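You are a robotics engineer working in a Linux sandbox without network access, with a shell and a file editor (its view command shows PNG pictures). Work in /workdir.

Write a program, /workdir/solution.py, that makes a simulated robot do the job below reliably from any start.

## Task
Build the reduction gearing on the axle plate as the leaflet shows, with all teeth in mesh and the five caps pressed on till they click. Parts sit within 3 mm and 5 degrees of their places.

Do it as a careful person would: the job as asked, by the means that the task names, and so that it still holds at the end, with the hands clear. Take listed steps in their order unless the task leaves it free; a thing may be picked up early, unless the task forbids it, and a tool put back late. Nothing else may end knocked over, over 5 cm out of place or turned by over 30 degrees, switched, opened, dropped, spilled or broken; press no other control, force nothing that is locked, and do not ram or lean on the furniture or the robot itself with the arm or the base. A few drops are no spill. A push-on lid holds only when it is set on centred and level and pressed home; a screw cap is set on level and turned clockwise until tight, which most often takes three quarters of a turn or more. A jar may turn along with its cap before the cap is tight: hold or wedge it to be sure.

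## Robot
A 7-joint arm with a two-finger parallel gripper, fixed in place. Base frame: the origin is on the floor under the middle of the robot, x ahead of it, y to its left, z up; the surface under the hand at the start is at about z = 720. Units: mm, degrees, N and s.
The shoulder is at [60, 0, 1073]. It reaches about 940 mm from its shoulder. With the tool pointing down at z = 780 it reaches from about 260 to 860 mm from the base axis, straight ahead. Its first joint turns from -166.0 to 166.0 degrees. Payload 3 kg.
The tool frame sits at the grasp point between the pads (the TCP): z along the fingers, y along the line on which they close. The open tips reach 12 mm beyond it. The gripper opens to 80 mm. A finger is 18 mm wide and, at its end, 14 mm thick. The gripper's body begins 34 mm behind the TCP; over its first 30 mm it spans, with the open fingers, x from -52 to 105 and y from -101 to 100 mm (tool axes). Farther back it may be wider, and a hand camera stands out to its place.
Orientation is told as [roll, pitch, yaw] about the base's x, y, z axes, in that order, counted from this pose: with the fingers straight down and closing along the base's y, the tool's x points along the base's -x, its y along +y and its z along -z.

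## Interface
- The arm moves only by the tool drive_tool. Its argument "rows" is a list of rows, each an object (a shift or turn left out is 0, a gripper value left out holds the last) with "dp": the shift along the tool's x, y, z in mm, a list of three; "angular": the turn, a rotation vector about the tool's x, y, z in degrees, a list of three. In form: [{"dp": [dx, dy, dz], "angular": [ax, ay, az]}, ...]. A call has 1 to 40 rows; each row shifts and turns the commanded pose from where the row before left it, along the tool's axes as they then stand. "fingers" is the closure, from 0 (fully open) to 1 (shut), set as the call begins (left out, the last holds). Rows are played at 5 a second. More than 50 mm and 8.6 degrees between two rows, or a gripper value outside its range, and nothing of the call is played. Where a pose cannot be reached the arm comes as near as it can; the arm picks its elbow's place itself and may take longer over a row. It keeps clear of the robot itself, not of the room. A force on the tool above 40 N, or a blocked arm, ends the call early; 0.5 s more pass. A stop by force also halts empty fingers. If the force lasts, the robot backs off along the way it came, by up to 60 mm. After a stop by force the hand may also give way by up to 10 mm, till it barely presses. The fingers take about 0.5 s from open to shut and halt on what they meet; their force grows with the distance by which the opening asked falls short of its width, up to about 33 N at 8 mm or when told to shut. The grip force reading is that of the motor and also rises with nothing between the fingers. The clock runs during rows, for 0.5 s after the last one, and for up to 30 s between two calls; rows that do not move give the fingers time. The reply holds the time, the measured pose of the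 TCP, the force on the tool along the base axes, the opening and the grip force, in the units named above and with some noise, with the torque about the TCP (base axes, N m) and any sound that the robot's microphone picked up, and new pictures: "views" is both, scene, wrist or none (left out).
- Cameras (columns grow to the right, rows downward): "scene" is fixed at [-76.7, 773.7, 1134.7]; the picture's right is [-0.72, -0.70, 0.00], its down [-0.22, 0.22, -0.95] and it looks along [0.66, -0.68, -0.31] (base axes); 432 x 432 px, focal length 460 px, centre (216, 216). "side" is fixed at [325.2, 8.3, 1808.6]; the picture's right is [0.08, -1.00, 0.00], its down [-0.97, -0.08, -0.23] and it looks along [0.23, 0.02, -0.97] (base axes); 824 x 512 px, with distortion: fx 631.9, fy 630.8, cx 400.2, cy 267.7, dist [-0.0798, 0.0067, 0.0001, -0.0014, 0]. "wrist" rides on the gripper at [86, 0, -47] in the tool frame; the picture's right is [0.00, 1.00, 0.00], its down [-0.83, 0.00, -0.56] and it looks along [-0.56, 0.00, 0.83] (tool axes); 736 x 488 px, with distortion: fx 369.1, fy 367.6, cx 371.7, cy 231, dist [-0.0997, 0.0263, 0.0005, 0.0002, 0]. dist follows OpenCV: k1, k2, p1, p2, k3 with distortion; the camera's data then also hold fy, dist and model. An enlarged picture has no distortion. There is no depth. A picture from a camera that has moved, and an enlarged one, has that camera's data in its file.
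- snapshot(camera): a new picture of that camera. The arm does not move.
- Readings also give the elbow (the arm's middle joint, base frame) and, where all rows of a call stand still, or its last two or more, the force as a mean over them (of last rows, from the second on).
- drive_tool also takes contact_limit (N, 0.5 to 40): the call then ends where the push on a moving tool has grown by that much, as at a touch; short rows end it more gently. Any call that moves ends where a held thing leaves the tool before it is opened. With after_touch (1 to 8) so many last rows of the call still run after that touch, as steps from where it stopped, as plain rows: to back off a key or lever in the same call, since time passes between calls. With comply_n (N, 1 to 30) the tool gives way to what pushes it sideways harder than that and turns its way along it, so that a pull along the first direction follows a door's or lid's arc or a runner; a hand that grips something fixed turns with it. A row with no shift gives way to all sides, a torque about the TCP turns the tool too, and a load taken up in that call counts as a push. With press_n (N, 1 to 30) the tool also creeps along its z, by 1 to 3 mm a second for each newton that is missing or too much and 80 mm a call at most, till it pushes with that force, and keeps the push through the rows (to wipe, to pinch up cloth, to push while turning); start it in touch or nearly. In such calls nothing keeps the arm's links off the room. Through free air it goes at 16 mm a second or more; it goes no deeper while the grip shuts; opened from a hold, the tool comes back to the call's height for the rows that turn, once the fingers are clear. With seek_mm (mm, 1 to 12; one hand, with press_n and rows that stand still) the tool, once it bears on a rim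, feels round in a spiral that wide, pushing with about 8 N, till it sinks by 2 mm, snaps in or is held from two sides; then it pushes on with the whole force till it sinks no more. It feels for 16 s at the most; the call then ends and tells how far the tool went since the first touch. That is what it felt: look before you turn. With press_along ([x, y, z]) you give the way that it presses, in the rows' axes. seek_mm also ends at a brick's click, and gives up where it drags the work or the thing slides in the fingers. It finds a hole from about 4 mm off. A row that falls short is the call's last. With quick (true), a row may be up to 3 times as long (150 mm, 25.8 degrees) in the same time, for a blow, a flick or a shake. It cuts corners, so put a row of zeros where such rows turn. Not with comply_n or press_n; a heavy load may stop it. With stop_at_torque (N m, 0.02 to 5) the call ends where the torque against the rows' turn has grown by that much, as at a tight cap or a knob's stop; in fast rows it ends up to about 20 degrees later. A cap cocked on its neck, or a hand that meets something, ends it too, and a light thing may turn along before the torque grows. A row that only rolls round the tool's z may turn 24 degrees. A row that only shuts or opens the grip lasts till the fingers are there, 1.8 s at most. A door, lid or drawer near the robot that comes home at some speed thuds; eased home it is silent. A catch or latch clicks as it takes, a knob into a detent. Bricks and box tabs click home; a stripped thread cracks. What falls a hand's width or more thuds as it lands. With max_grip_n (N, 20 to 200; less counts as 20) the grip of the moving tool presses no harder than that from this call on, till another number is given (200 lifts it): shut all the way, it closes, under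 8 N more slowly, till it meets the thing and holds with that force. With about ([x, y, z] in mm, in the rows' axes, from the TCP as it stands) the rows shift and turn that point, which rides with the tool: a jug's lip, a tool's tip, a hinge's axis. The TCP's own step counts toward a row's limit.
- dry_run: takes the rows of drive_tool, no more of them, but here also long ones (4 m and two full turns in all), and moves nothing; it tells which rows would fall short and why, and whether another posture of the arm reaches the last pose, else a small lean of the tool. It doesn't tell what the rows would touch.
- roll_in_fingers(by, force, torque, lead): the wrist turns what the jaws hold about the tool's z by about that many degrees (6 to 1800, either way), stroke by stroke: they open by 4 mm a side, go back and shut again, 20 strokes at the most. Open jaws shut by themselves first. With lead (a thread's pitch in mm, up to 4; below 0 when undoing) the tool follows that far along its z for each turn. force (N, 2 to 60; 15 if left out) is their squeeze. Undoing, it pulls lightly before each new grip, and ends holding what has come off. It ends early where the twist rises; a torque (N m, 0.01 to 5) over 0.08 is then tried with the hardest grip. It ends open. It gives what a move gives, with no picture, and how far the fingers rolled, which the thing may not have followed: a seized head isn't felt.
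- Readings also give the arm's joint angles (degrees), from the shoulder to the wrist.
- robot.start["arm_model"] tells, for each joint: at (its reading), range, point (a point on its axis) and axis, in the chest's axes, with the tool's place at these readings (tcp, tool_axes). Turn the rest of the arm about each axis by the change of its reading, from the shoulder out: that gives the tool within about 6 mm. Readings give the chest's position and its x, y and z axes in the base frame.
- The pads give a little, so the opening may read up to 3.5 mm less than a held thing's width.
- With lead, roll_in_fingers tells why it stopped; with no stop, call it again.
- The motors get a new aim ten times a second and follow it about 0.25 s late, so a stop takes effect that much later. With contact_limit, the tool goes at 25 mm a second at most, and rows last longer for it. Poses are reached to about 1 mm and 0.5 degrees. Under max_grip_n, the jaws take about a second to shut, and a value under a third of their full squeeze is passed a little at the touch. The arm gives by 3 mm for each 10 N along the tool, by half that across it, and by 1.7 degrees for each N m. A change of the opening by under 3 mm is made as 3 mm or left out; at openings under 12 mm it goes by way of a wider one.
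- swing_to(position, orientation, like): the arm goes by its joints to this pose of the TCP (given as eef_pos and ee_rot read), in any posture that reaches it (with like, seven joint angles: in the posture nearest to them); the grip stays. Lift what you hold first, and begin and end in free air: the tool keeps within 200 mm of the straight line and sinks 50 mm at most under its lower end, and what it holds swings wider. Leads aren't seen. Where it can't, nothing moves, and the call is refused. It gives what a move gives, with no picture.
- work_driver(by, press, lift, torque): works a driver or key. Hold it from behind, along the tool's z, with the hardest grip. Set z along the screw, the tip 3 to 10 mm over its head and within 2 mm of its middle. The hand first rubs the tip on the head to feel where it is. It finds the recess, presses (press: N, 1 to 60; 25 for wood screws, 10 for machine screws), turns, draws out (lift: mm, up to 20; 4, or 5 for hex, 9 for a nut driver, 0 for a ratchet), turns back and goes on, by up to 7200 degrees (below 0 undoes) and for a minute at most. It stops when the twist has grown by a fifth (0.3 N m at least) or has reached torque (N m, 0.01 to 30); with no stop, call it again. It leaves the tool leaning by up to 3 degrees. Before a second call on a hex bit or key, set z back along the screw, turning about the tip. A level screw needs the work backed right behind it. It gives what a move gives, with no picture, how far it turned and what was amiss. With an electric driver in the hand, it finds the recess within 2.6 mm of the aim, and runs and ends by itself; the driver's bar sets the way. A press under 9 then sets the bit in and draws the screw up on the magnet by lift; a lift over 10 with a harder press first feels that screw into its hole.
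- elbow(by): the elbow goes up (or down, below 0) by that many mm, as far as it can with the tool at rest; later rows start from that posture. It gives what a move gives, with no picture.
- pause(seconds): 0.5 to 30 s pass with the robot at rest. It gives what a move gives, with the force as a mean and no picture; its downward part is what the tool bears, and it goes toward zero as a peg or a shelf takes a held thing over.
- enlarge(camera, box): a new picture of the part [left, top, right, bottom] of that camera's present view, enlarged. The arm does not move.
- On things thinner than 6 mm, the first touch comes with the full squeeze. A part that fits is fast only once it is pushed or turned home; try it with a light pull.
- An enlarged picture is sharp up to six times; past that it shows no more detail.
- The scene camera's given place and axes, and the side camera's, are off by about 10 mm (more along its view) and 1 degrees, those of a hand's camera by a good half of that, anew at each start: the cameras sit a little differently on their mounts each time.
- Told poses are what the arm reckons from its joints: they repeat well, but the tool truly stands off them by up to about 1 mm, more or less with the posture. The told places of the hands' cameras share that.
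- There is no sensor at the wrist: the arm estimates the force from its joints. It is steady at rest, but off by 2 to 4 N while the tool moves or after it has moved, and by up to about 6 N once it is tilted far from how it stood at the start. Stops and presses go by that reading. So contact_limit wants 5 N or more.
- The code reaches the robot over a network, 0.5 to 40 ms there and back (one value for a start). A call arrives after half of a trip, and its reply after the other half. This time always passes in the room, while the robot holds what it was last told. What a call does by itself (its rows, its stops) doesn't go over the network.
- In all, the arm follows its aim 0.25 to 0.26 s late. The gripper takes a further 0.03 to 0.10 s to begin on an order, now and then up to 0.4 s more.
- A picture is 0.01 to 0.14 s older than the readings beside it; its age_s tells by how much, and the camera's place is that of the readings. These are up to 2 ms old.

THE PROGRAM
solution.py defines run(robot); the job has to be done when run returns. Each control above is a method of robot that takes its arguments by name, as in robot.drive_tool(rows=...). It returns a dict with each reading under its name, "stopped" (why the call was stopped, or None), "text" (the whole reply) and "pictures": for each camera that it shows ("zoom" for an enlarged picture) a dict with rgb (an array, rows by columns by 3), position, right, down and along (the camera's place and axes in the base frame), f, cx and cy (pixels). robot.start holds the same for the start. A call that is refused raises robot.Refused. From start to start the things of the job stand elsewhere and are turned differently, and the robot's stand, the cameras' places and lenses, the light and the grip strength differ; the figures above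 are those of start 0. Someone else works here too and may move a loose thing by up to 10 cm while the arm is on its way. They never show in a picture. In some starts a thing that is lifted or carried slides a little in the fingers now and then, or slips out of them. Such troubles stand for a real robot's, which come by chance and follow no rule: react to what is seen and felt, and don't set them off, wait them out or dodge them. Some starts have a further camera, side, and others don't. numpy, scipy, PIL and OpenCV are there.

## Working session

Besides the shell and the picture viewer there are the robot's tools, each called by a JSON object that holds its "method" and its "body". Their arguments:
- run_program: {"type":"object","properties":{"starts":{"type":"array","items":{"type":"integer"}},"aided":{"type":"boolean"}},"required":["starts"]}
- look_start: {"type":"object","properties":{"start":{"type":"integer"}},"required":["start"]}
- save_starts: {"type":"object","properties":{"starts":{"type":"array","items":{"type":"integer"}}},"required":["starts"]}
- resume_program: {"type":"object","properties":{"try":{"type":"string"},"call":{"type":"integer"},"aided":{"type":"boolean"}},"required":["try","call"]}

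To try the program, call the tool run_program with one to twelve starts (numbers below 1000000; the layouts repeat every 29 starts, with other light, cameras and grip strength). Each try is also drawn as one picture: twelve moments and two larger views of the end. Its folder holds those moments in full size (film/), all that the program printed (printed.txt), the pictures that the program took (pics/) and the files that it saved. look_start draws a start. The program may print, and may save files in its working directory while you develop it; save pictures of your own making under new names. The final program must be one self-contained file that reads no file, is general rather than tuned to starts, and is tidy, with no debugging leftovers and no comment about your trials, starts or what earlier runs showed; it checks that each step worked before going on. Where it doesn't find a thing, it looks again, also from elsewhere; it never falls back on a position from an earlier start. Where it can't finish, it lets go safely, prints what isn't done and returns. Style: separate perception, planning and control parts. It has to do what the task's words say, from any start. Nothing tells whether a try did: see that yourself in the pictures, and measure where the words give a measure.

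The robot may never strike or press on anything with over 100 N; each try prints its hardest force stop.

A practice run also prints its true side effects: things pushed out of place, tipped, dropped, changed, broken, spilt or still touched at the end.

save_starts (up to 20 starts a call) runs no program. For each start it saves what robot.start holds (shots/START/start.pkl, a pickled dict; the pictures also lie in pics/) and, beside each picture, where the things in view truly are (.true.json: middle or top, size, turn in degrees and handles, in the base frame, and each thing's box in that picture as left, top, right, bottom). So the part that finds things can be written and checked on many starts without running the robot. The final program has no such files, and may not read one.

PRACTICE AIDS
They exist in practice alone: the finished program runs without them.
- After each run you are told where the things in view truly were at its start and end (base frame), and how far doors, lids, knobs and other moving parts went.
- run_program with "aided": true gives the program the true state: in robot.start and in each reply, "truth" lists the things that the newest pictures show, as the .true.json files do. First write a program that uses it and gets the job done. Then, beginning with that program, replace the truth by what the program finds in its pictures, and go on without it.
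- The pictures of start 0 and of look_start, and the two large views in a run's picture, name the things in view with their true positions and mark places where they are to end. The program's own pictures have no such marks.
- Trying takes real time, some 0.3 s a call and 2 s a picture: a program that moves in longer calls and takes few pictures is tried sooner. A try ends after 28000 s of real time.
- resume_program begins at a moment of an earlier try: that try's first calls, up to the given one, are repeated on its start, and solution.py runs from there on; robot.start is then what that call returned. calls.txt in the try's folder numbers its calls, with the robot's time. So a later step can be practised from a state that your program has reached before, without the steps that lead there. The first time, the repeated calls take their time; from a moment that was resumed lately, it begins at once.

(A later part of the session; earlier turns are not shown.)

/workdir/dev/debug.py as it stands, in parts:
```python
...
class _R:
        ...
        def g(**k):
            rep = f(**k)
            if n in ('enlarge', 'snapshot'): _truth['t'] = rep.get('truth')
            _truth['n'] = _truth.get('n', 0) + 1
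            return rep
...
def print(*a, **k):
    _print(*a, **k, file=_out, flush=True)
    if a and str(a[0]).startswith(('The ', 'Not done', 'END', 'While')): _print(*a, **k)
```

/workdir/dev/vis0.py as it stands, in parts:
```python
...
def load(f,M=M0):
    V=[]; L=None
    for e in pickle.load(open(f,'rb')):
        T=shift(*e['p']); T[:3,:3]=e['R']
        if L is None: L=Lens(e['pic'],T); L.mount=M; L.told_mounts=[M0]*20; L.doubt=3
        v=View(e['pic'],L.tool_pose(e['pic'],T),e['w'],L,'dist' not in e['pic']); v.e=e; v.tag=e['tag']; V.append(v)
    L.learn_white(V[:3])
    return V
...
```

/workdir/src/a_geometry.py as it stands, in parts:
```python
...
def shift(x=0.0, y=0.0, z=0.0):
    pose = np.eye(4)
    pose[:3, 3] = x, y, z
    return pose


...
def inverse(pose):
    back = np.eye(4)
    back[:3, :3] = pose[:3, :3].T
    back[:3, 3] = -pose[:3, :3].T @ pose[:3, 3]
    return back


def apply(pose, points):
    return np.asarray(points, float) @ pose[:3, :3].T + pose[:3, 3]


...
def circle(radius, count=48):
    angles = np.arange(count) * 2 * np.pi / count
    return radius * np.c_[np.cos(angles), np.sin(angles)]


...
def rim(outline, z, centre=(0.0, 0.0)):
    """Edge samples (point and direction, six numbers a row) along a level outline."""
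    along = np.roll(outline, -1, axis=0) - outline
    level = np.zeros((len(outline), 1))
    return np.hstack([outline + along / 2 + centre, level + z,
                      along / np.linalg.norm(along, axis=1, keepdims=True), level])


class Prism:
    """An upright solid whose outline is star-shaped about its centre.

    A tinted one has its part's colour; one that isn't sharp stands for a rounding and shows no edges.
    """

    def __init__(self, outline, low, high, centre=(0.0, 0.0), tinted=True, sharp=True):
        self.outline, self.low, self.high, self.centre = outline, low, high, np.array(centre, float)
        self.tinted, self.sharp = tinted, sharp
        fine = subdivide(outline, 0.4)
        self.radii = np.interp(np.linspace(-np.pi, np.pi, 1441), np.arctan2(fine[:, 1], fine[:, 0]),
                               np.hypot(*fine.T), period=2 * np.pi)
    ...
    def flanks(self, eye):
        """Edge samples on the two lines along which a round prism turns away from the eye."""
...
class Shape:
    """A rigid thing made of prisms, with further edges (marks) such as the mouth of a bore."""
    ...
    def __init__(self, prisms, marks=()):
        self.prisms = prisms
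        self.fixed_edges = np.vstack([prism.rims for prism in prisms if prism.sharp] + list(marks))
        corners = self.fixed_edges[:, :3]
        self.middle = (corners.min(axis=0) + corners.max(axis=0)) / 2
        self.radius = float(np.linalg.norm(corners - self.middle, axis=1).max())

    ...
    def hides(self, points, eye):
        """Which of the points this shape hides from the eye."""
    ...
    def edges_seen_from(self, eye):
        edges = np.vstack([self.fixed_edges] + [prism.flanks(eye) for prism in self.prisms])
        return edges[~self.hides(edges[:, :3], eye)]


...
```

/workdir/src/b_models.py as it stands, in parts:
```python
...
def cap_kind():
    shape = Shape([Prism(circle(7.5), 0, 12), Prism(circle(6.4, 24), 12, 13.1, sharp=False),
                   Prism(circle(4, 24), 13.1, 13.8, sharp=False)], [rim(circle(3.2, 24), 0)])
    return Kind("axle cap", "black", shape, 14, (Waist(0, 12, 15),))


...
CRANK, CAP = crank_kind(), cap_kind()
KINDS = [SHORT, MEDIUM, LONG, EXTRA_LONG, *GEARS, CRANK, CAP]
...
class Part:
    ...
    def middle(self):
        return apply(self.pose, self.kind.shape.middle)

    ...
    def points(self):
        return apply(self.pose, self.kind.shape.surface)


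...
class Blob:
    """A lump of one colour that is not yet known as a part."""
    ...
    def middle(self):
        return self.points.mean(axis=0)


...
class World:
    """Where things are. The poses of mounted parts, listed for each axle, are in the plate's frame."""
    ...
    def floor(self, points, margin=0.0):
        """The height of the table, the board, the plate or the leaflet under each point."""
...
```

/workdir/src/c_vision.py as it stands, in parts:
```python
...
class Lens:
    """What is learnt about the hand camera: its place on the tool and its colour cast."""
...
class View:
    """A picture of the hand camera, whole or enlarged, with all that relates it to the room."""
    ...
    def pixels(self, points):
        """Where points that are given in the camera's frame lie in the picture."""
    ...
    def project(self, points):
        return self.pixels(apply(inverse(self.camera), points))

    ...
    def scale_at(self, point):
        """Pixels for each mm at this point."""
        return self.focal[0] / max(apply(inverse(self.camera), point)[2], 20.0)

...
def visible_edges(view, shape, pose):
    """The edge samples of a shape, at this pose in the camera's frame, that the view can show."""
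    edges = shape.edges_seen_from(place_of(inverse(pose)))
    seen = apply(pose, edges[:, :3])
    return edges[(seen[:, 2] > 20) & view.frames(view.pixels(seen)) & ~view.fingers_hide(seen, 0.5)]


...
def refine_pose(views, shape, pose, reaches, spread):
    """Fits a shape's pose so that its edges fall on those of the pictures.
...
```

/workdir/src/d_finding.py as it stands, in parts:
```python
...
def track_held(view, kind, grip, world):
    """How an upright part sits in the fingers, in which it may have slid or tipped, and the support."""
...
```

```bash
cd /workdir && cat runs/017_start1/out.txt | cut -c1-170
```

```text
STEP short spacer 0
calibration 7 [ -7.47  -7.8    5.53   0.3    0.64  -0.14  -5.87   3.01 -10.28   0.06   0.03   0.37] 0.11360972581532608 [501.70430184  66.64944192 716.9984978 ]
calibration 9 [-7.55 -5.24  3.28  0.54  0.69 -0.14 -5.71  2.84 -7.26  0.04  0.09  0.36] 0.1309297024475694 [575.55258483  83.77213684 719.85975312]
#28 #29 #30 plate [680.  205.2 719.7] -5.37 0.54
#31 #32 #33 inspect black 4792 [205. 105. 764.] 3 ('hand crank', array([247.6, 153.6, 786.2]), 800.8, 122) 0.31
#34 #35 #36 inspect black 3783 [ 208. -102.  756.] 3 ('hand crank', array([ 259.3, -135. ,  793.9]), 763.5, 20) 0.33
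#37 #38 inspect blue 2203 [577. -85. 737.] 2 ('blue gear', array([583.9, -87.1, 727.2]), 719.7, 0) 1.91
#39 #40 inspect yellow 1840 [646.  72. 736.] 2 ('yellow gear', array([653.8,  72.5, 727.1]), 719.6, 0) 1.77
#41 #42 inspect green 1607 [497.  66. 736.] 2 ('green gear', array([501.6,  66.5, 727.4]), 719.9, 0) 1.75
#43 #44 inspect black 1389 [398. 375. 747.] 2 ('hand crank', array([400.7, 371.3, 747.9]), 719.9, 0) 1.68
#45 #46 inspect red 1250 [570.  82. 735.] 2 ('red gear', array([575.5,  83.8, 727.4]), 719.9, 0) 1.86
#47 #48 inspect yellow 603 [662. 310. 741.] 2 ('extra long spacer', array([662.2, 310.3, 736.9]), 719.9, 0) 1.9
#49 #50 inspect yellow 410 [539. 247. 739.] 2 ('long spacer', array([539.8, 248.1, 732.7]), 719.7, 0) 1.89
#51 #52 inspect yellow 266 [407. 206. 735.] 2 ('medium spacer', array([406.7, 205.7, 728.6]), 719.6, 0) 1.91
#53 #54 inspect yellow 227 [737. 353. 731.] 2 ('short spacer', array([739. , 354.6, 724.8]), 719.8, 0) 1.89
#55 #56 inspect yellow 226 [487. 380. 732.] 2 ('short spacer', array([488.8, 382.8, 724.4]), 719.4, 0) 1.9
#57 #58 inspect black 179 [ 662. -165.  731.] 2 ('axle cap', array([ 664. , -165.5,  726. ]), 720.0, 0) 1.8
#59 #60 inspect black 145 [645. -99. 729.] 2 ('axle cap', array([646.1, -98.8, 725.8]), 719.8, 0) 1.82
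#61 #62 #63 inspect black 140 [ 213. -169.  756.] 3 ('axle cap', array([ 213. , -180.6,  764.7]), 758.7, 0) 0.26
#64 #65 inspect black 140 [640. -35. 729.] 2 ('axle cap', array([641. , -35.1, 725.6]), 719.6, 0) 1.85
#66 #67 inspect black 136 [429. 123. 730.] 2 ('axle cap', array([429.2, 123.5, 725.6]), 719.6, 0) 1.91
#68 #69 inspect black 123 [483. -82. 729.] 2 ('axle cap', array([483.5, -82.1, 725.7]), 719.7, 0) 1.9
  grasp True 5.3 34 [ 0.  0. 13.] 0 7.5
#70   pregrasp [-0.15 -0.36  0.  ] -0.0 1.96
  grip 14.4 [-0.14  0.51 -0.6 ]
#71   held [ 0.19 -0.27 -0.08] [-0.  -0.2 -0. ] 0.9 14.4
#72   plate [-0.15 -0.4   0.02] 719.7 -5.21 0.44
  down [ 0.1  0.4 -0. ] [-0.3  0.1  0.1] 14.4
#73   plate [ 0.34  0.14 -0.11] 719.6 -5.07 0.6
  seated [-0.02  0.3   0.09] -0.0 0.68
STEP short spacer 1
  grasp True 5.3 34 [ 0.  0. 13.] 0 7.5
#74   pregrasp [-0.11 -0.37  0.  ] -0.0 1.96
  grip 14.4 [-0.03  0.11 -0.9 ]
  STOP stopped in row 4: the held thing left the tool; the commanded pose is now the measured one [738.6, 354.0, 766.1] [-1.0, 0.0, -1.4]
The short spacer for axle 2: the short spacer is no longer between the fingers; looking again.
STEP short spacer 1
#87 #88 #89 plate [679.9 205.3 719.6] -5.32 0.55
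#90 #91 inspect yellow 275 [735. 350. 732.] 2 ('short spacer', array([739.4, 353.5, 724.6]), 719.6, 0) 1.88
  grasp True 5.3 34 [ 0.  0. 13.] 0 7.5
#92   pregrasp [-0.1  -0.38  0.  ] -0.0 1.95
  grip 14.4 [ 0.02 -0.27 -0.6 ]
#93   held [ 0.12 -0.27  0.19] [-0.  -0.1 -0. ] 0.91 14.4
#94   plate [ 0.11 -0.15  0.01] 719.6 -5.33 0.71
  down [-0.4  0.1  1.1] [-0.5 -0.5  2.5] 14.4
#95   plate [0.16 0.1  0.  ] 719.6 -5.33 0.69
  seated [-0.02 -0.02 -0.49] -0.0 0.82
STEP medium spacer 2
  grasp True 2.7 34 [ 0.  0. 13.] 0 15.1
#96   pregrasp [-0.4 -0.   0. ] -0.0 1.93
  grip 14.8 [ 0.04  0.11 -0.8 ]
#97   held [ 0.26 -0.25  0.18] [-0. -0.  0.] 0.97 14.8
#98   plate [-0.37 -0.22  0.24] 719.9 -5.22 0.69
  down [ 0.2  0.1 -0.1] [ 0.7  0.1 -0.5] 14.8
#99   plate [ 0.   -0.03 -0.07] 719.8 -5.3 0.66
  seated [0.02 0.03 0.49] 0.0 0.84
STEP long spacer 3
  grasp True 2.9 34 [ 0.   0.  20.8] 0 15.2
#100   pregrasp [-0.24  0.21  0.  ] -0.0 1.87
  grip 14.4 [ 0.07 -0.19  0.35]
#101   held [ 0.01 -0.27  0.24] [-0.  0. -0.] 0.97 14.4
#102   plate [ 0.41  0.37 -0.11] 719.7 -5.1 0.77
  down [-0.3 -0.2  0.8] [-2.  -0.8  2.5] 14.4
#103   plate [ 0.05 -0.19 -0.  ] 719.7 -5.18 0.77
  seated [0.   0.03 0.06] 0.0 0.86
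STEP extra long spacer 4
  grasp True 2.7 34 [ 0.   0.  28.8] 0 15.2
#104   pregrasp [-0.48 -0.33 -0.  ] 0.0 1.92
  grip 15.4 [ 0.33 -0.29 -0.45]
#105   held [-0.35 -0.26  0.41] [-0.  -0.1  0. ] 0.96 15.4
#106   plate [-0.08 -0.06 -0.06] 719.6 -5.3 0.73
  down [-0.2 -0.   0.4] [-1.  -0.2  2.7] 15.4
#107   plate [-0.15 -0.04  0.1 ] 719.7 -5.36 0.64
  seated [-0.   -0.01 -0.14] 0.0 0.86
STEP red gear 1
  grasp True 5.8 45.3 [ 0.   0.  18.6] 0 6.9
#108   pregrasp [-0.02 -0.29 -0.  ] -0.1 1.91
  grip 26.4 [-0.32 -0.51 -0.7 ]
#109   held [-0.12 -0.29  1.22] [-0.   0.3 -0.1] 0.88 26.4
#110   plate [0.12 0.22 0.18] 719.9 -5.05 0.77
  down [0.2 0.5 0.7] [-0.3 -0.1  2.3] 26.4
#111   plate [0.24 0.24 0.05] 719.9 -5.24 0.59
  seated [-0.06  0.13 -0.05] 0.1 0.92
STEP yellow gear 2
  grasp True 5.8 45.3 [ 0.   0.  18.6] 0 6.9
#112   pregrasp [-0.17 -0.26 -0.  ] -0.0 1.88
  grip 26.4 [ 0.02 -0.1  -0.5 ]
#113   held [-0.21 -0.24  0.46] [-0.1  0.  -0.1] 0.87 26.4
#114   plate [-0.74 -0.48 -0.1 ] 719.8 -5.32 0.79
  down [0.1 0.1 0.9] [-0.9 -0.9  2.6] 26.4
#115   plate [ 0.26 -0.33 -0.09] 719.8 -5.35 0.71
  seated [-0.08  0.13  0.01] -0.1 0.92
STEP green gear 3
  grasp True 5.8 45.3 [ 0.   0.  18.6] 0 6.9
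#116   pregrasp [-0.28 -0.14 -0.  ] -0.0 1.69
  grip 26.4 [-0.22  0.04 -0.3 ]
#117   held [-0.14 -0.29  4.89] [-0.1 -0.1  0. ] 0.79 25.8
#118   plate [-0.02  0.44  0.04] 719.8 -5.37 0.87
  down [ 0.3 -0.   0.8] [-0.6 -1.1  2.9] 25.8
#119   plate [-0.1   0.09 -0.14] 719.6 -5.39 0.69
  seated [ 0.04 -0.09 -0.01] -0.1 0.87
STEP blue gear 4
  grasp True 5.8 45.3 [ 0.   0.  18.6] 0 6.9
#120   pregrasp [-0.25 -0.21 -0.  ] -0.0 1.86
  grip 26.4 [-0.3   0.49 -0.4 ]
#121   held [-0.12 -0.33  0.43] [ 0.1  0.1 -0.1] 0.88 26.4
#122   plate [ 0.22 -0.21 -0.09] 719.6 -5.38 0.88
  down [-0.2  0.   1. ] [-0.8 -1.2  3. ] 26.4
#123   plate [0.17 0.02 0.09] 719.7 -5.39 0.63
  seated [-0.02  0.04 -0.14] 0.0 0.87
STEP hand crank 0
  grasp True 2.7 36 [ 0.   0.  33.8] 0 15.3
#124   pregrasp [ 0.45 -0.25 -0.  ] 0.1 1.6
  grip 17.2 [0.13 0.07 0.65]
#125   held [-0.16 -0.06  0.04] [ 0.  -0.1 -0.3] 0.67 17.2
#126   plate [-0.32 -0.08 -0.06] 719.6 -5.22 0.56
  down [-0.1  0.2  1.1] [-1.   0.1  2.9] 17.2
#127   plate [-0.06  0.29  0.15] 719.8 -5.41 0.66
  seated [-0.02 -0.2  -0.36] -0.3 0.68
STEP axle cap 0
  grasp True 4.2 33 [ 0.  0. 13.] 0 9.5
#128   pregrasp [-0.49 -0.52 -0.  ] 0.0 1.84
  grip 14.0 [ 0.07  0.25 -0.  ]
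#129   held [-0.01 -0.02 -1.14] [-0.  0.  0.] 0.42 14.0
#130   plate [-0.15 -0.27 -0.16] 719.6 -5.26 0.67
  down [-0.1 -0.2  3.3] [ 0.4 -1.6 -0.1] 14.0
#131   held [-0.01  0.03 -6.38] [ 0.  0. -0.] 0.49 14.0
  height 8.6 tip 9.0
#132   held [-0.03 -0.24  6.23] [-0. -0.  0.] 0.54 14.0
#133   plate [-0.14 -0.01  0.08] 719.7 -5.31 0.69
  down [-0.2 -0.3  3.2] [-0.5 -0.6 -0.2] 14.0
#134   held [-0.01 -0.02 -6.14] [-0.  0.  0.] 0.45 14.0
  height 8.4 tip 9.0
#135   held [-0.02 -0.04  6.13] [ 0. -0.  0.] 0.54 14.0
#136   plate [ 0.05 -0.03 -0.05] 719.6 -5.33 0.72
  down [-0.6  0.3  9.2] [-0.4 -1.3 -0.5] 14.0
#137   held [-0.03 -0.08  0.11] [ 0. -0. -0.] 0.54 14.0
  height 8.1 tip 9.0
#138   held [-0.01  0.02 -0.04] [-0. -0.  0.] 0.55 14.0
#139   plate [ 0.17 -0.    0.06] 719.7 -5.29 0.66
  down [-0.5 -0.9  8.6] [-1.2 -1.4  0.1] 14.0
#140   held [-0.02 -0.04  0.05] [ 0. -0.  0.] 0.51 14.0
  height 7.6 tip 9.0
#141   held [-0.    0.05 -0.04] [-0. -0.  0.] 0.54 14.0
#142   plate [ 0.08  0.23 -0.08] 719.6 -5.29 0.66
  down [ 0.4 -0.8  3. ] [-0.5 -1.5  0.5] 14.0
#143   plate [ 0.03 -0.11  0.28] 719.9 -5.33 0.71
  seated [-0.01 -0.04  1.12] 0.0 0.55
  press 1.5 0.2 [-3.6 -1.8 12.6] ['snap']
STEP axle cap 1
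  grasp True 4.2 33 [ 0.  0. 13.] 0 9.5
#144   pregrasp [-0.46 -0.41 -0.  ] 0.0 1.82
  grip 14.4 [ 0.23 -0.1  -0.7 ]
#145   held [-0.05 -0.21 -0.72] [ 0. -0.  0.] 0.53 14.4
#146   plate [-0.16 -0.03 -0.12] 719.8 -5.24 0.73
  down [-0.1 -0.2  3.2] [-0.1  0.5 -0.2] 14.4
#147   plate [ 0.04  0.02 -0.01] 719.7 -5.29 0.73
  seated [ 0.01 -0.01  1.51] 0.0 0.64
  press 1.7 0.2 [-4.9 -2.9 15.5] ['snap', 'snap']
STEP axle cap 2
  grasp True 4.2 33 [ 0.  0. 13.] 0 9.5
#148   pregrasp [-0.24 -0.1  -0.  ] 0.0 1.84
  grip 14.0 [-0.11 -0.44 -0.6 ]
#149   held [-0.01 -0.02 -8.86] [-0. -0.  0.] 0.29 14.0
#150   plate [ 0.25 -0.13 -0.09] 719.7 -5.26 0.85
  down [-0.3  0.3  2.6] [-0.2 -0.6 -1.2] 14.0
#151   plate [ 0.16 -0.08 -0.07] 719.6 -5.31 0.8
  seated [0.01 0.01 1.52] 0.0 0.82
  press 1.8 0.2 [-5.4 -2.1 20.1] ['snap', 'snap', 'snap']
STEP axle cap 3
  grasp True 4.2 33 [ 0.  0. 13.] 0 9.5
#152   pregrasp [-0.35 -0.09 -0.  ] 0.0 1.8
  grip 14.2 [-0.49 -0.13 -0.4 ]
#153   held [-0.02 -0.16 -0.6 ] [ 0. -0.  0.] 0.52 14.2
#154   plate [-0.26  0.21  0.16] 719.7 -5.41 0.86
  down [0.  0.  3.1] [-0.4 -0.8  0.1] 14.2
#155   plate [-0.04 -0.04 -0.2 ] 719.5 -5.37 0.79
  seated [-0.01  0.07  1.36] 0.0 0.71
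  press 2.0 0.7 [-3.6 -1.9 12.5] ['snap', 'snap', 'snap', 'snap']
STEP axle cap 4
  grasp True 4.2 33 [ 0.  0. 13.] 0 9.5
#156   pregrasp [-0.15 -0.17 -0.  ] 0.0 1.85
  grip 14.4 [ 0.01  0.08 -0.8 ]
#157   held [-0.04 -0.17 -0.26] [-0. -0. -0.] 0.52 14.4
#158   plate [ 0.19 -0.18 -0.14] 719.4 -5.4 0.85
  down [-0.3  0.5  3.3] [-1.   0.4  0.3] 14.4
#159   held [-0.02 -0.06 -5.31] [-0. -0. -0.] 0.23 14.4
  height 2.3 tip 9.0
#160   plate [0.11 0.11 0.12] 719.5 -5.4 0.81
  seated [0.   0.06 1.31] 0.0 0.78
  press 1.9 0.6 [-3.6 -1.7 16.7] ['snap', 'snap', 'snap', 'snap', 'snap']
END left 0 views 161 real 1036 cpu 102
```

View /workdir/runs/017_start1/film.png

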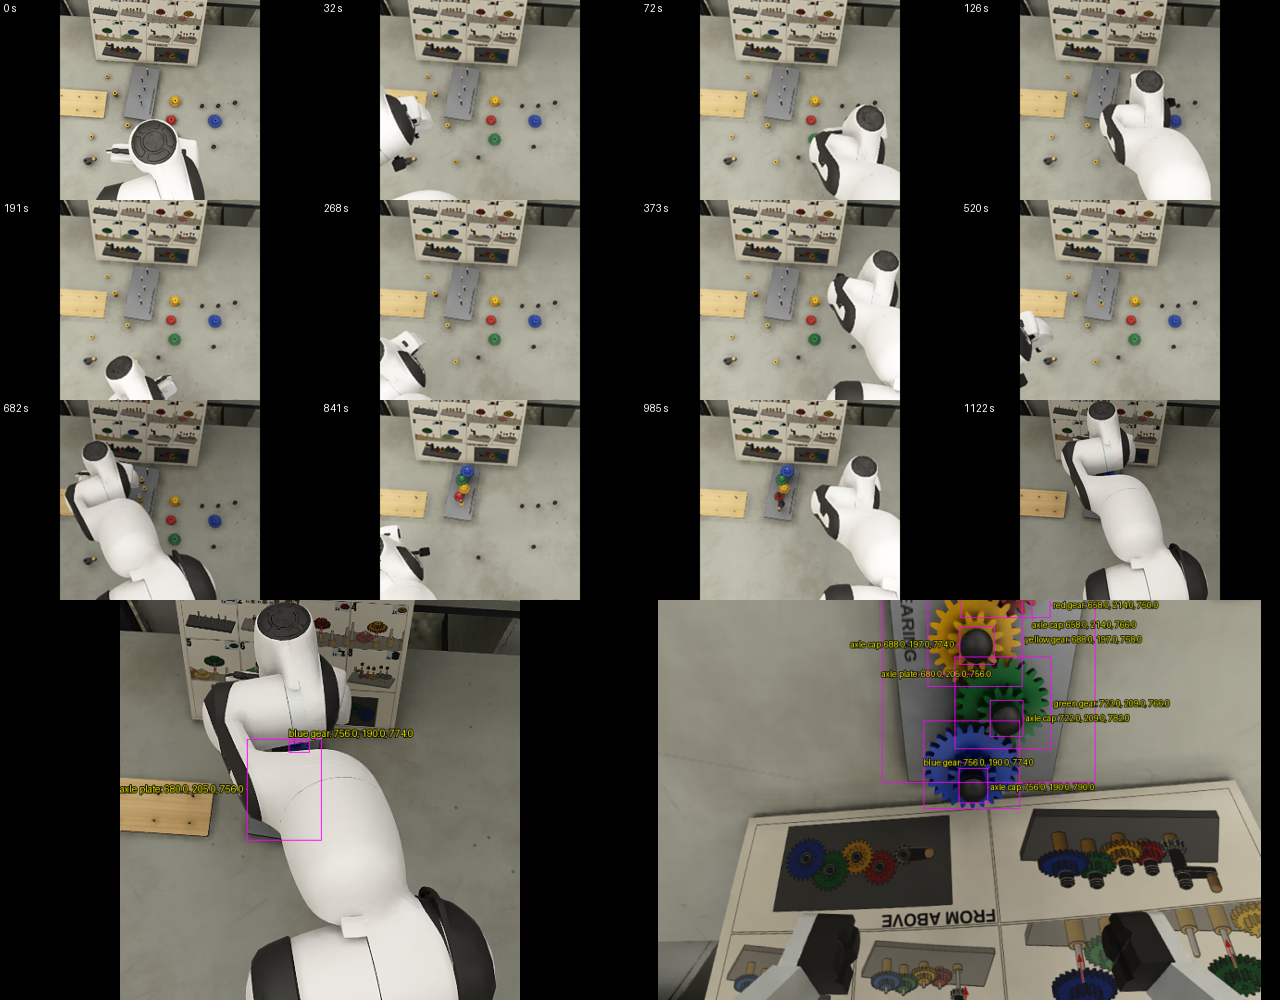

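```bash
cd /workdir && cat > dev/lg.py <<'E'
import sys,pickle,time,os,glob; sys.path.insert(0,'/workdir/src')
from g_job import *
np.set_printoptions(suppress=True, linewidth=200, legacy='1.25')
KN={k.name:k for k in KINDS}
class Log:
    def __init__(s,run):
        d=pickle.load(open(glob.glob('/workdir/runs/*%s/log.pkl'%run)[0],'rb')); s.E=d['views']; s.start=d['start']
    def view(s,i):
        e=s.E[i]; pic=dict(e['pic']); pic['rgb']=cv2.imdecode(pic['rgb'],1)
        lens=Lens(pic,e['tool']); lens.mount=e['mount']; lens.white=e['white']; lens.calibrated=not np.allclose(e['mount'],s.E[0]['mount']); lens.doubt=2.0 if lens.calibrated else 12.
        v=View(pic,e['tool'],e['w'],lens,e['enlarged']); v.e=e; return v
    def views(s,idx):
        V=[s.view(i) for i in idx]
        for v in V: v.lens=V[-1].lens
        return V
    def world(s,i):
        e=s.E[i]
        return World(e['plate'],e['board'],e['leaflet'],[Part(KN[n],p) for n,p in e['loose']],[Blob(*b) for b in e['blobs']],[[Part(KN[n],p) for n,p in st] for st in e['stacks']])
def draw(v,items,gain=1.0):
    im=(255*(v.rgb/255.)**(1/gain)).astype(np.uint8).copy()
    for (shape,pose),c in zip(items,[(0,255,0),(255,0,255),(0,255,255),(255,255,0)]*9):
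        seen=inverse(v.camera)@pose; ed=visible_edges(v,shape,seen)
        for p in v.pixels(apply(seen,ed[:,:3])): cv2.circle(im,(int(p[0]*16),int(p[1]*16)),18,c,-1,cv2.LINE_AA,4)
    return im
def sheet(ims,cols=3,w=480,name='a'):
    ims=[cv2.resize(i,(w,w*2//3),interpolation=cv2.INTER_AREA) for i in ims]
    while len(ims)%cols: ims.append(ims[0]*0)
    cv2.imwrite('/workdir/pics/%s.png'%name,np.vstack([np.hstack(ims[i:i+cols]) for i in range(0,len(ims),cols)])[...,::-1])
E
cat > /tmp/a.py <<'E'
import sys; sys.path.insert(0,'/workdir/dev')
from lg import *
L=Log('017_start1'); ims=[]
for i in (129,131,149):
    v=L.view(i); n,g=v.e['held']; ims+= [draw(v,[],2.0)]
for i in (129,131,149):
    v=L.view(i); n,g=v.e['held']; ims+= [draw(v,[(KN[n].shape,v.tool@g)],2.0)]
sheet(ims,3,600)
E
python /tmp/a.py; grep -v "inspect\|pregrasp\|grasp True\| grip " runs/017_start8/out.txt | tail -75 | cut -c1-150; grep "calib\|inspect.* 0\.[0-9]*$" runs/017_start8/out.txt
```

```text
STEP red gear 1
#97   held [-0.3   0.04  0.58] [ 0.1  0.1 -0.2] 0.86 26.1
#98   plate [-0.2   0.14 -0.32] 718.8 -92.06 0.8
  down [ 0.2 -0.3  1.4] [-0.1 -0.7  2.6] 26.1
#99   plate [-0.02 -0.26  0.  ] 718.8 -91.82 0.65
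  seated [-0.03  0.04  0.19] -0.3 0.92
STEP yellow gear 2
#101   held [-0.15  0.01  0.45] [ 0.2 -0.1 -0.1] 0.92 26.1
#102   plate [-0.01 -0.12  0.39] 719.2 -91.57 0.81
  down [ 0.3 -0.2  1.3] [-0.7 -0.5  2.2] 26.1
#103   plate [ 0.13 -0.03  0.28] 719.5 -91.67 0.63
  seated [ 0.    0.06 -0.13] 0.1 0.92
STEP green gear 3
#105   held [-0.28  0.15  0.49] [-0.2  0.3  0.1] 0.83 26.1
#106   plate [ 0.08  0.26 -0.43] 719.1 -91.6 0.67
  down [ 0.1 -0.3  1.3] [-2.  -0.9  4.5] 26.1
#107   plate [ 0.2  -0.09 -0.05] 719.0 -91.62 0.66
  seated [-0.01  0.02  0.05] -0.2 0.87
STEP blue gear 4
#109   held [-0.47  0.15  0.74] [-0.2  0.  -0.1] 0.9 26.1
#110   plate [0.18 0.2  0.  ] 719.0 -91.55 0.57
  down [-0.2 -0.3  1.2] [-0.7 -1.3  3.7] 26.1
#111   plate [-0.18 -0.05  0.01] 719.0 -91.62 0.63
  seated [ 0.   -0.06  0.14] 0.0 0.89
STEP hand crank 0
#113   held [-0.59 -0.05  0.54] [ 0.3 -0.2  0.3] 0.7 17.2
#114   plate [-0.32  0.21  0.19] 719.2 -91.71 0.8
  down [ 0.2 -0.8  1.1] [-0.8 -1.7  3.1] 17.2
#115   plate [-0.03 -0.12  0.04] 719.3 -91.5 0.68
  seated [ 0.04  0.01 -0.1 ] -0.3 0.81
STEP axle cap 0
#117   held [-0.03  0.09  0.28] [-0.   0.1 -0. ] 0.38 13.9
#118   plate [-0.25 -0.27 -0.1 ] 719.2 -91.5 0.85
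  down [ 0.4 -0.6  2.6] [ 0.4 -1.1  1.1] 13.9
#119   plate [ 0.17  0.17 -0.04] 719.1 -91.48 0.76
  seated [0.   0.09 1.52] -0.0 0.65
  press 1.8 0.8 [-3.1 -1.6 15.5] ['snap']
STEP axle cap 1
#121   held [ 0.04  0.06 -0.21] [ 0. -0.  0.] 0.48 14.2
#122   plate [ 0.06 -0.14 -0.09] 719.0 -91.58 0.87
  down [-0.1 -0.4  3.1] [ 1.4 -0.8  1. ] 13.9
#123   plate [-0.02  0.04  0.05] 719.1 -91.58 0.77
  seated [-0.02  0.03  1.43] 0.0 0.87
  press 1.7 0.6 [-2.1 -0.2 12.1] ['snap', 'snap']
STEP axle cap 2
  STOP stopped in row 6: the held thing left the tool; the commanded pose is now the measured one [665.9, 5.5, 824.3] [1.3, -1.1, -1.1]
The axle cap for axle 3: the axle cap is no longer between the fingers; looking again.
STEP axle cap 2
#137 #138 #139 plate [603.4 102.8 719.1] -91.67 0.78
#152   held [-0.04 -0.01  0.58] [ 0.   0.1 -0. ] 0.48 14.2
#153   plate [ 0.01  0.04 -0.15] 718.9 -91.64 0.85
  down [ 0.1 -0.7  2.9] [0.6 0.  1.4] 14.2
#154   plate [ 0.07 -0.16  0.08] 719.0 -91.61 0.75
  seated [-0.03 -0.01  1.47] 0.0 0.9
  press 1.9 0.7 [-3.2 -1.4 16.1] ['snap', 'snap', 'snap']
STEP axle cap 3
#156   held [ 0.   -0.02  0.25] [0. 0. 0.] 0.49 14.2
#157   plate [-0.12  0.3  -0.  ] 719.0 -91.68 0.86
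  down [ 0.2 -0.7  3. ] [ 0.6 -0.7  1.6] 14.2
#158   plate [-0.06 -0.    0.12] 719.1 -91.67 0.78
  seated [-0.01 -0.07  1.41] 0.0 0.83
  press 1.9 0.6 [-2.5 -0.2 15.2] ['snap', 'snap', 'snap', 'snap']
STEP axle cap 4
#160   held [ 0.01 -0.02  0.41] [ 0.   0.2 -0. ] 0.5 13.9
#161   plate [ 0.11  0.03 -0.13] 719.0 -91.68 0.76
  down [-0.  -0.9  3.3] [ 1.  -1.2  0.4] 13.9
#162   held [-0.06 -0.01 -8.53] [ 0. -0.  0.] 0.4 13.9
  height 10.8 tip 9.0
#163   held [-0.02 -0.03  8.55] [ 0.   0.1 -0. ] 0.62 13.9
#164   plate [ 0.15 -0.18  0.11] 719.1 -91.7 0.78
  down [-0.1 -0.4  2.9] [ 0.7 -0.1  0.3] 13.9
#165   plate [-0.08  0.11 -0.18] 718.9 -91.68 0.74
  seated [-0.01 -0.09  1.53] 0.0 0.81
  press 2.1 0.8 [-3.1 -1.4 24.1] ['snap', 'snap', 'snap', 'snap', 'snap']
END left 0 views 166 real 1170 cpu 133
calibration 7 [ -0.2    6.88 -14.67   0.11   0.4   -0.22   2.02   2.63  15.94   0.02   0.03   0.33] 0.09321870801092545 [ 521.37796338 -108.32332481  719.41416142]
#22 #23 #24 inspect black 3739 [ 211. -100.  754.] 3 ('hand crank', array([ 254.3, -131.7,  784.1]), 756.1, 0) 0.17
#25 #26 #27 inspect black 3463 [211.  97. 755.] 3 ('hand crank', array([254.8, 129.8, 785.3]), 789.4, 106) 0.13
inspect yellow 3142 [931. 730. 773.] 0 None 0.0
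#32 #33 #34 inspect yellow 2043 [ 210. -403.  756.] 3 ('medium spacer', array([ 205.8, -397.9,  743.6]), 734.6, 0) 0.08
#43 #44 #45 inspect black 679 [ 856. -118.  781.] 3 ('axle cap', array([ 853.4, -116.4,  777.1]), 771.1, 0) 0.13
inspect yellow 360 [880. 748. 734.] 0 None 0.0
#48 #49 #50 inspect yellow 309 [ 197. -377.  769.] 3 ('short spacer', array([ 182.1, -379. ,  759.1]), 754.1, 0) 0.21
#51 #52 #53 inspect yellow 308 [496. 733. 764.] 3 ('medium spacer', array([496.1, 735.2, 765.8]), 756.9, 11) 0.23
#60 #61 #62 inspect yellow 190 [ 214. -478.  755.] 3 ('short spacer', array([ 208.5, -479.7,  748.8]), 743.8, 0) 0.14
#65 #66 #67 inspect black 177 [ 215. -198.  759.] 3 ('axle cap', array([ 217.6, -204.2,  763.4]), 757.4, 0) 0.01
inspect black 2495 [216. -76. 753.] 0 None 0.0
#140 #141 #142 inspect black 811 [576.  55. 751.] 3 ('axle cap', array([593.2,  52.4, 732.3]), 726.3, 0) 0.23
#143 #144 #145 inspect black 628 [585. 158. 785.] 3 ('axle cap', array([594.8, 156.1, 782.9]), 777.0, 11) 0.31
#146 #147 #148 inspect black 258 [607. 168. 756.] 3 ('axle cap', array([608.5, 153. , 753.9]), 753.2, 83) 0.33
```

View /workdir/pics/a.png

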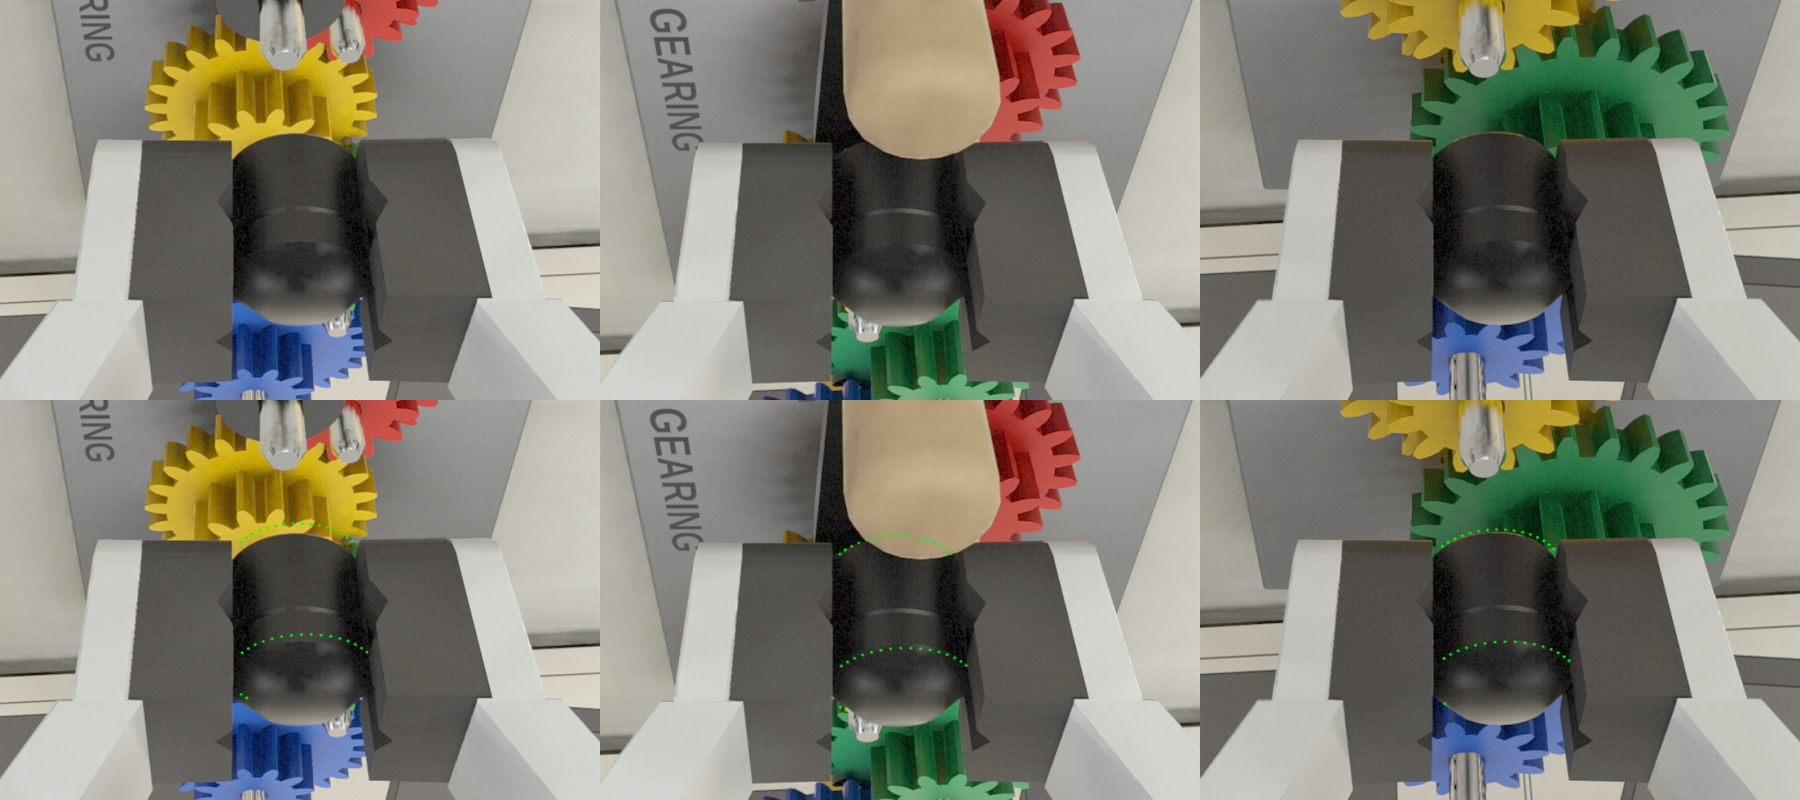

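```bash
cd /workdir && python - <<'E'
import re
p='src/a_geometry.py'; s=open(p).read()
s=s.replace("""    A tinted one has its part's colour; one that isn't sharp stands for a rounding and shows no edges.""","""    A tinted one has its part's colour; one that isn't sharp stands for a rounding and shows only in silhouette.""")
s=s.replace("""        corners = self.fixed_edges[:, :3]
""","""        self.soft_edges = np.vstack([np.zeros((0, 6))] + [prism.rims for prism in prisms if not prism.sharp])
        corners = self.fixed_edges[:, :3]
""")
s=s.replace("""        edges = np.vstack([self.fixed_edges] + [prism.flanks(eye) for prism in self.prisms])
""","""        soft = self.soft_edges[:, :3]
        silhouette = self.soft_edges[~self.hides(soft, 2 * soft - eye)]
        edges = np.vstack([self.fixed_edges, silhouette] + [prism.flanks(eye) for prism in self.prisms])
""")
open(p,'w').write(s)
E
cat > /tmp/a.py <<'E'
import sys; sys.path.insert(0,'/workdir/dev')
from lg import *
L=Log('017_start1'); ims=[]
S=Shape([Prism(circle(7.5), 0, 12), Prism(circle(6.4), 12, 13.1, sharp=False),Prism(circle(4, 24), 13.1, 13.8, sharp=False)], [rim(circle(3.2, 24), 0),rim(circle(7.5),8)])
for i in (57,58,66,67,148,156):
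    v=L.view(i); 
    T=[t for t in v.e['truth'] if t['name']=='axle cap']; t=min(T,key=lambda t:np.linalg.norm(v.project(np.array(t['centre'],float))-v.size/2))
    pose=shift(*t['centre'][:2],720); pose,sup=refine_pose([v],Shape([Prism(circle(7.5),0,8),Prism(circle(7.5),8,12,sharp=False)]),pose,(1,.7,.5),(1,1,0,0,0,0)); print(t['centre'],pose[:3,3],sup)
    im=draw(v,[(S,pose)],2.0); c=v.project(pose[:3,3]+(0,0,7)).astype(int); h=int(13*v.scale_at(pose[:3,3])); ims.append(cv2.resize(im[c[1]-h:c[1]+h,c[0]-h*3//2:c[0]+h*3//2],(600,400),interpolation=cv2.INTER_CUBIC))
sheet(ims,3,600)
E
python /tmp/a.py
```

```text
[664.0, -166.0, 727.0] [ 664.14578611 -165.45448084  719.99999952] 0.9339560270309448
[664.0, -166.0, 727.0] [ 663.90786821 -165.76270172  719.99999925] 0.9015114307403564
[429.0, 124.0, 727.0] [429.16855933 123.52993556 719.99999944] 0.9237784743309021
[429.0, 124.0, 727.0] [429.17148325 123.58978778 719.99999961] 0.9193921089172363
[641.0, -35.0, 727.0] [641.27422536 -35.05118622 719.9999999 ] 0.8076010942459106
[664.0, -166.0, 727.0] [ 664.32948999 -165.63560535  719.99999993] 0.8065455555915833
```

View /workdir/pics/a.png

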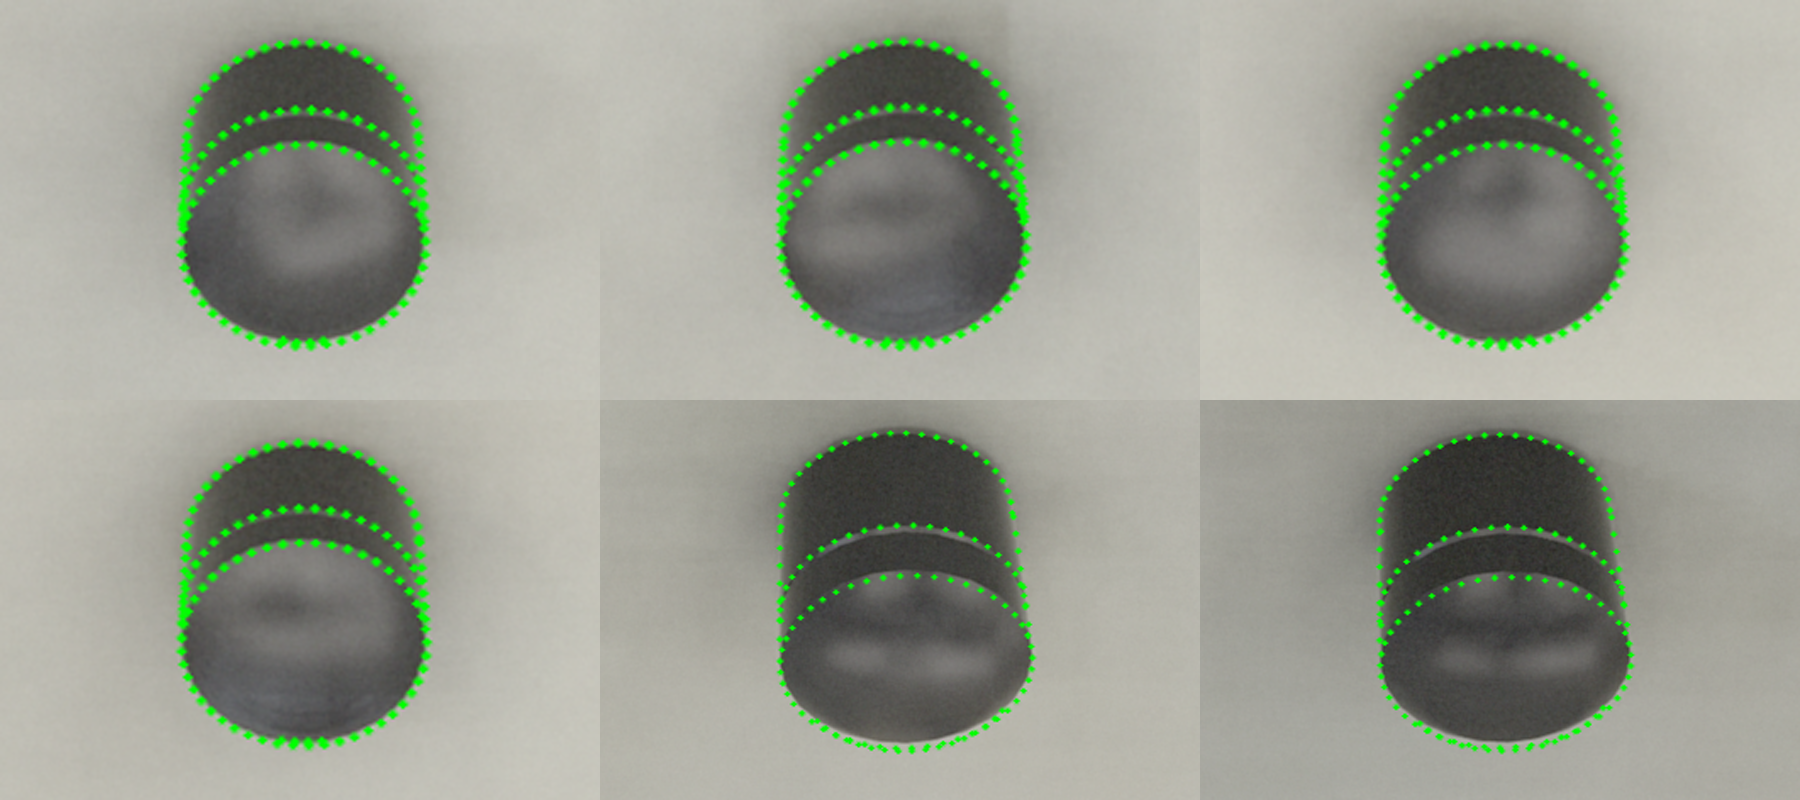

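```bash
cd /workdir && python - <<'E'
p='src/b_models.py'; s=open(p).read()
s=s.replace("""    shape = Shape([Prism(circle(7.5), 0, 12), Prism(circle(6.4, 24), 12, 13.1, sharp=False),
                   Prism(circle(4, 24), 13.1, 13.8, sharp=False)], [rim(circle(3.2, 24), 0)])""","""    shape = Shape([Prism(circle(7.5), 0, 11.6), Prism(circle(6.2), 11.6, 12.7, sharp=False),
                   Prism(circle(4, 24), 12.7, 13.6, sharp=False)], [rim(circle(3.2, 24), 0), rim(circle(7.5), 8.3)])""")
open(p,'w').write(s)
E
cat > /tmp/a.py <<'E'
import sys; sys.path.insert(0,'/workdir/dev')
from lg import *
ims=[]
for r in ('017_start1','017_start8'):
  L=Log(r)
  for i,e in enumerate(L.E):
    if e['tag']=='check_grip' and e['held'][0]=='axle cap':
        v=L.view(i); g=e['held'][1].copy(); g[2,3]=12.3
        g2,s=track_held(v,CAP,g,L.world(i)); print(i,g2[:3,3].round(2),round(s,2),end='; ')
        if len(ims)<6 and i in(129,131,149,159,137,117): ims.append(draw(v,[(CAP.shape,v.tool@g2)],2))
  print()
  i=next(i for i,e in enumerate(L.E) if e['tag']=='look_at')+3
  w=L.world(i)
  for b in w.blobs: print(b.tint,len(b.points),b.middle.round(),b.points[:,2].min()-w.floor(b.middle),np.ptp(b.points,axis=0))
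sheet(ims,3,500)
E
python /tmp/a.py
```

```text
129 [ 0.1  -0.12 11.74] 0.65; 131 [ 0.09 -0.1  11.55] 0.56; 132 [ 0.05 -0.25 11.64] 0.62; 134 [ 0.03 -0.19 11.59] 0.55; 135 [ 0.06 -0.34 11.63] 0.65; 137 [-0.02 -0.3  11.76] 0.61; 138 [-0.1  -0.38 11.83] 0.67; 140 [-0.01 -0.28 11.78] 0.64; 141 [-0.03 -0.32 11.73] 0.67; 145 [ 0.31 -0.11 11.43] 0.63; 149 [-0.04 -0.19 11.82] 0.61; 153 [-0.46 -0.21 11.93] 0.64; 157 [-0.09 -0.25 11.98] 0.62; 159 [-0.04 -0.23 11.87] 0.57; 
black 3783 [ 208. -102.  756.] 2.0 [36. 78. 87.]
black 4792 [205. 105. 764.] 2.0 [ 39. 165.  87.]
black 140 [ 213. -169.  756.] 2.0 [27. 24. 84.]
black 51 [220.  -7. 748.] 2.0 [ 6. 33. 57.]
black 1389 [398. 375. 747.] 2.0 [30. 57. 72.]
black 136 [429. 123. 730.] 2.0 [12. 15. 21.]
black 123 [483. -82. 729.] 2.0 [12. 15. 21.]
black 140 [640. -35. 729.] 2.0 [18. 15. 21.]
black 145 [645. -99. 729.] 2.0 [18. 15. 21.]
black 179 [ 662. -165.  731.] 2.0 [21. 15. 27.]
black 44 [735. 156. 805.] 68.0 [ 9. 30.  9.]
blue 2203 [577. -85. 737.] 2.0 [60. 51. 48.]
green 1607 [497.  66. 736.] 2.0 [51. 48. 42.]
red 1250 [570.  82. 735.] 2.0 [48. 39. 39.]
yellow 27 [ 198. -423.  734.] 2.0 [ 9. 12. 24.]
yellow 99 [ 214. -377.  762.] 2.0 [12. 48. 87.]
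yellow 266 [407. 206. 735.] 2.0 [15. 18. 36.]
yellow 226 [487. 380. 732.] 2.0 [24. 27. 30.]
yellow 410 [539. 247. 739.] 2.0 [24. 18. 45.]
yellow 1840 [646.  72. 736.] 2.0 [60. 48. 54.]
yellow 603 [662. 310. 741.] 2.0 [30. 24. 48.]
yellow 227 [737. 353. 731.] 2.0 [33. 18. 27.]
yellow 18 [ 218. -394.  744.] 8.0 [ 3. 15. 27.]
117 [ 0.1   0.04 11.92] 0.71; 121 [ 0.05  0.1  12.26] 0.74; 152 [ 0.07 -0.03 12.22] 0.75; 156 [-0.28  0.2  12.54] 0.77; 160 [ 0.01 -0.04 12.39] 0.72; 162 [ 0.08  0.08 12.31] 0.65; 163 [-0.03  0.08 12.39] 0.72; 
black 3739 [ 211. -100.  754.] 2.0 [39. 84. 87.]
black 3463 [211.  97. 755.] 2.0 [36. 84. 87.]
black 177 [ 215. -198.  759.] 2.0 [24. 30. 87.]
black 140 [ 504. -196.  730.] 2.0 [15. 15. 24.]
black 152 [ 539. -255.  730.] 2.0 [15. 15. 21.]
black 162 [699. -65. 730.] 2.0 [24. 12. 24.]
black 1433 [717.  87. 744.] 2.0 [57. 30. 60.]
black 200 [745.  42. 730.] 2.0 [27. 15. 24.]
black 193 [760. 161. 730.] 2.0 [27. 15. 24.]
black 123 [ 878. -117.  728.] 2.0 [66.  6. 15.]
black 34 [876. 759. 731.] 2.0 [18. 21. 18.]
black 21 [ 933. -119.  731.] 5.0 [27.  0. 12.]
black 33 [212.  39. 750.] 11.0 [ 6. 18. 39.]
black 679 [ 856. -118.  781.] 17.0 [93.  6. 72.]
blue 2758 [ 707. -169.  741.] 2.0 [75. 54. 60.]
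green 1757 [ 517. -105.  736.] 2.0 [48. 45. 48.]
red 1215 [589. -70. 735.] 2.0 [45. 42. 42.]
yellow 16 [ 194. -492.  727.] 2.0 [ 9.  9. 12.]
yellow 2043 [ 210. -403.  756.] 2.0 [ 36. 105.  87.]
yellow 97 [ 209. -461.  750.] 2.0 [30. 30. 63.]
yellow 26 [ 207. -365.  727.] 2.0 [ 9. 12. 12.]
yellow 14 [ 205. -355.  725.] 2.0 [6. 6. 9.]
yellow 190 [ 214. -478.  755.] 2.0 [21. 48. 72.]
yellow 2059 [393.  79. 739.] 2.0 [48. 45. 57.]
yellow 803 [492. 485. 743.] 2.0 [30. 51. 60.]
yellow 179 [505.  65. 730.] 2.0 [18. 15. 21.]
yellow 308 [496. 733. 764.] 2.0 [ 24. 108.  87.]
yellow 463 [700. 174. 738.] 2.0 [39. 18. 45.]
yellow 360 [880. 748. 734.] 2.0 [63. 57. 39.]
yellow 3142 [931. 730. 773.] 2.0 [126. 111.  87.]
yellow 107 [615. 341. 734.] 2.0 [18. 15. 18.]
yellow 195 [615. 377. 738.] 2.0 [21. 18. 27.]
yellow 309 [ 197. -377.  769.] 11.0 [18. 51. 78.]
```

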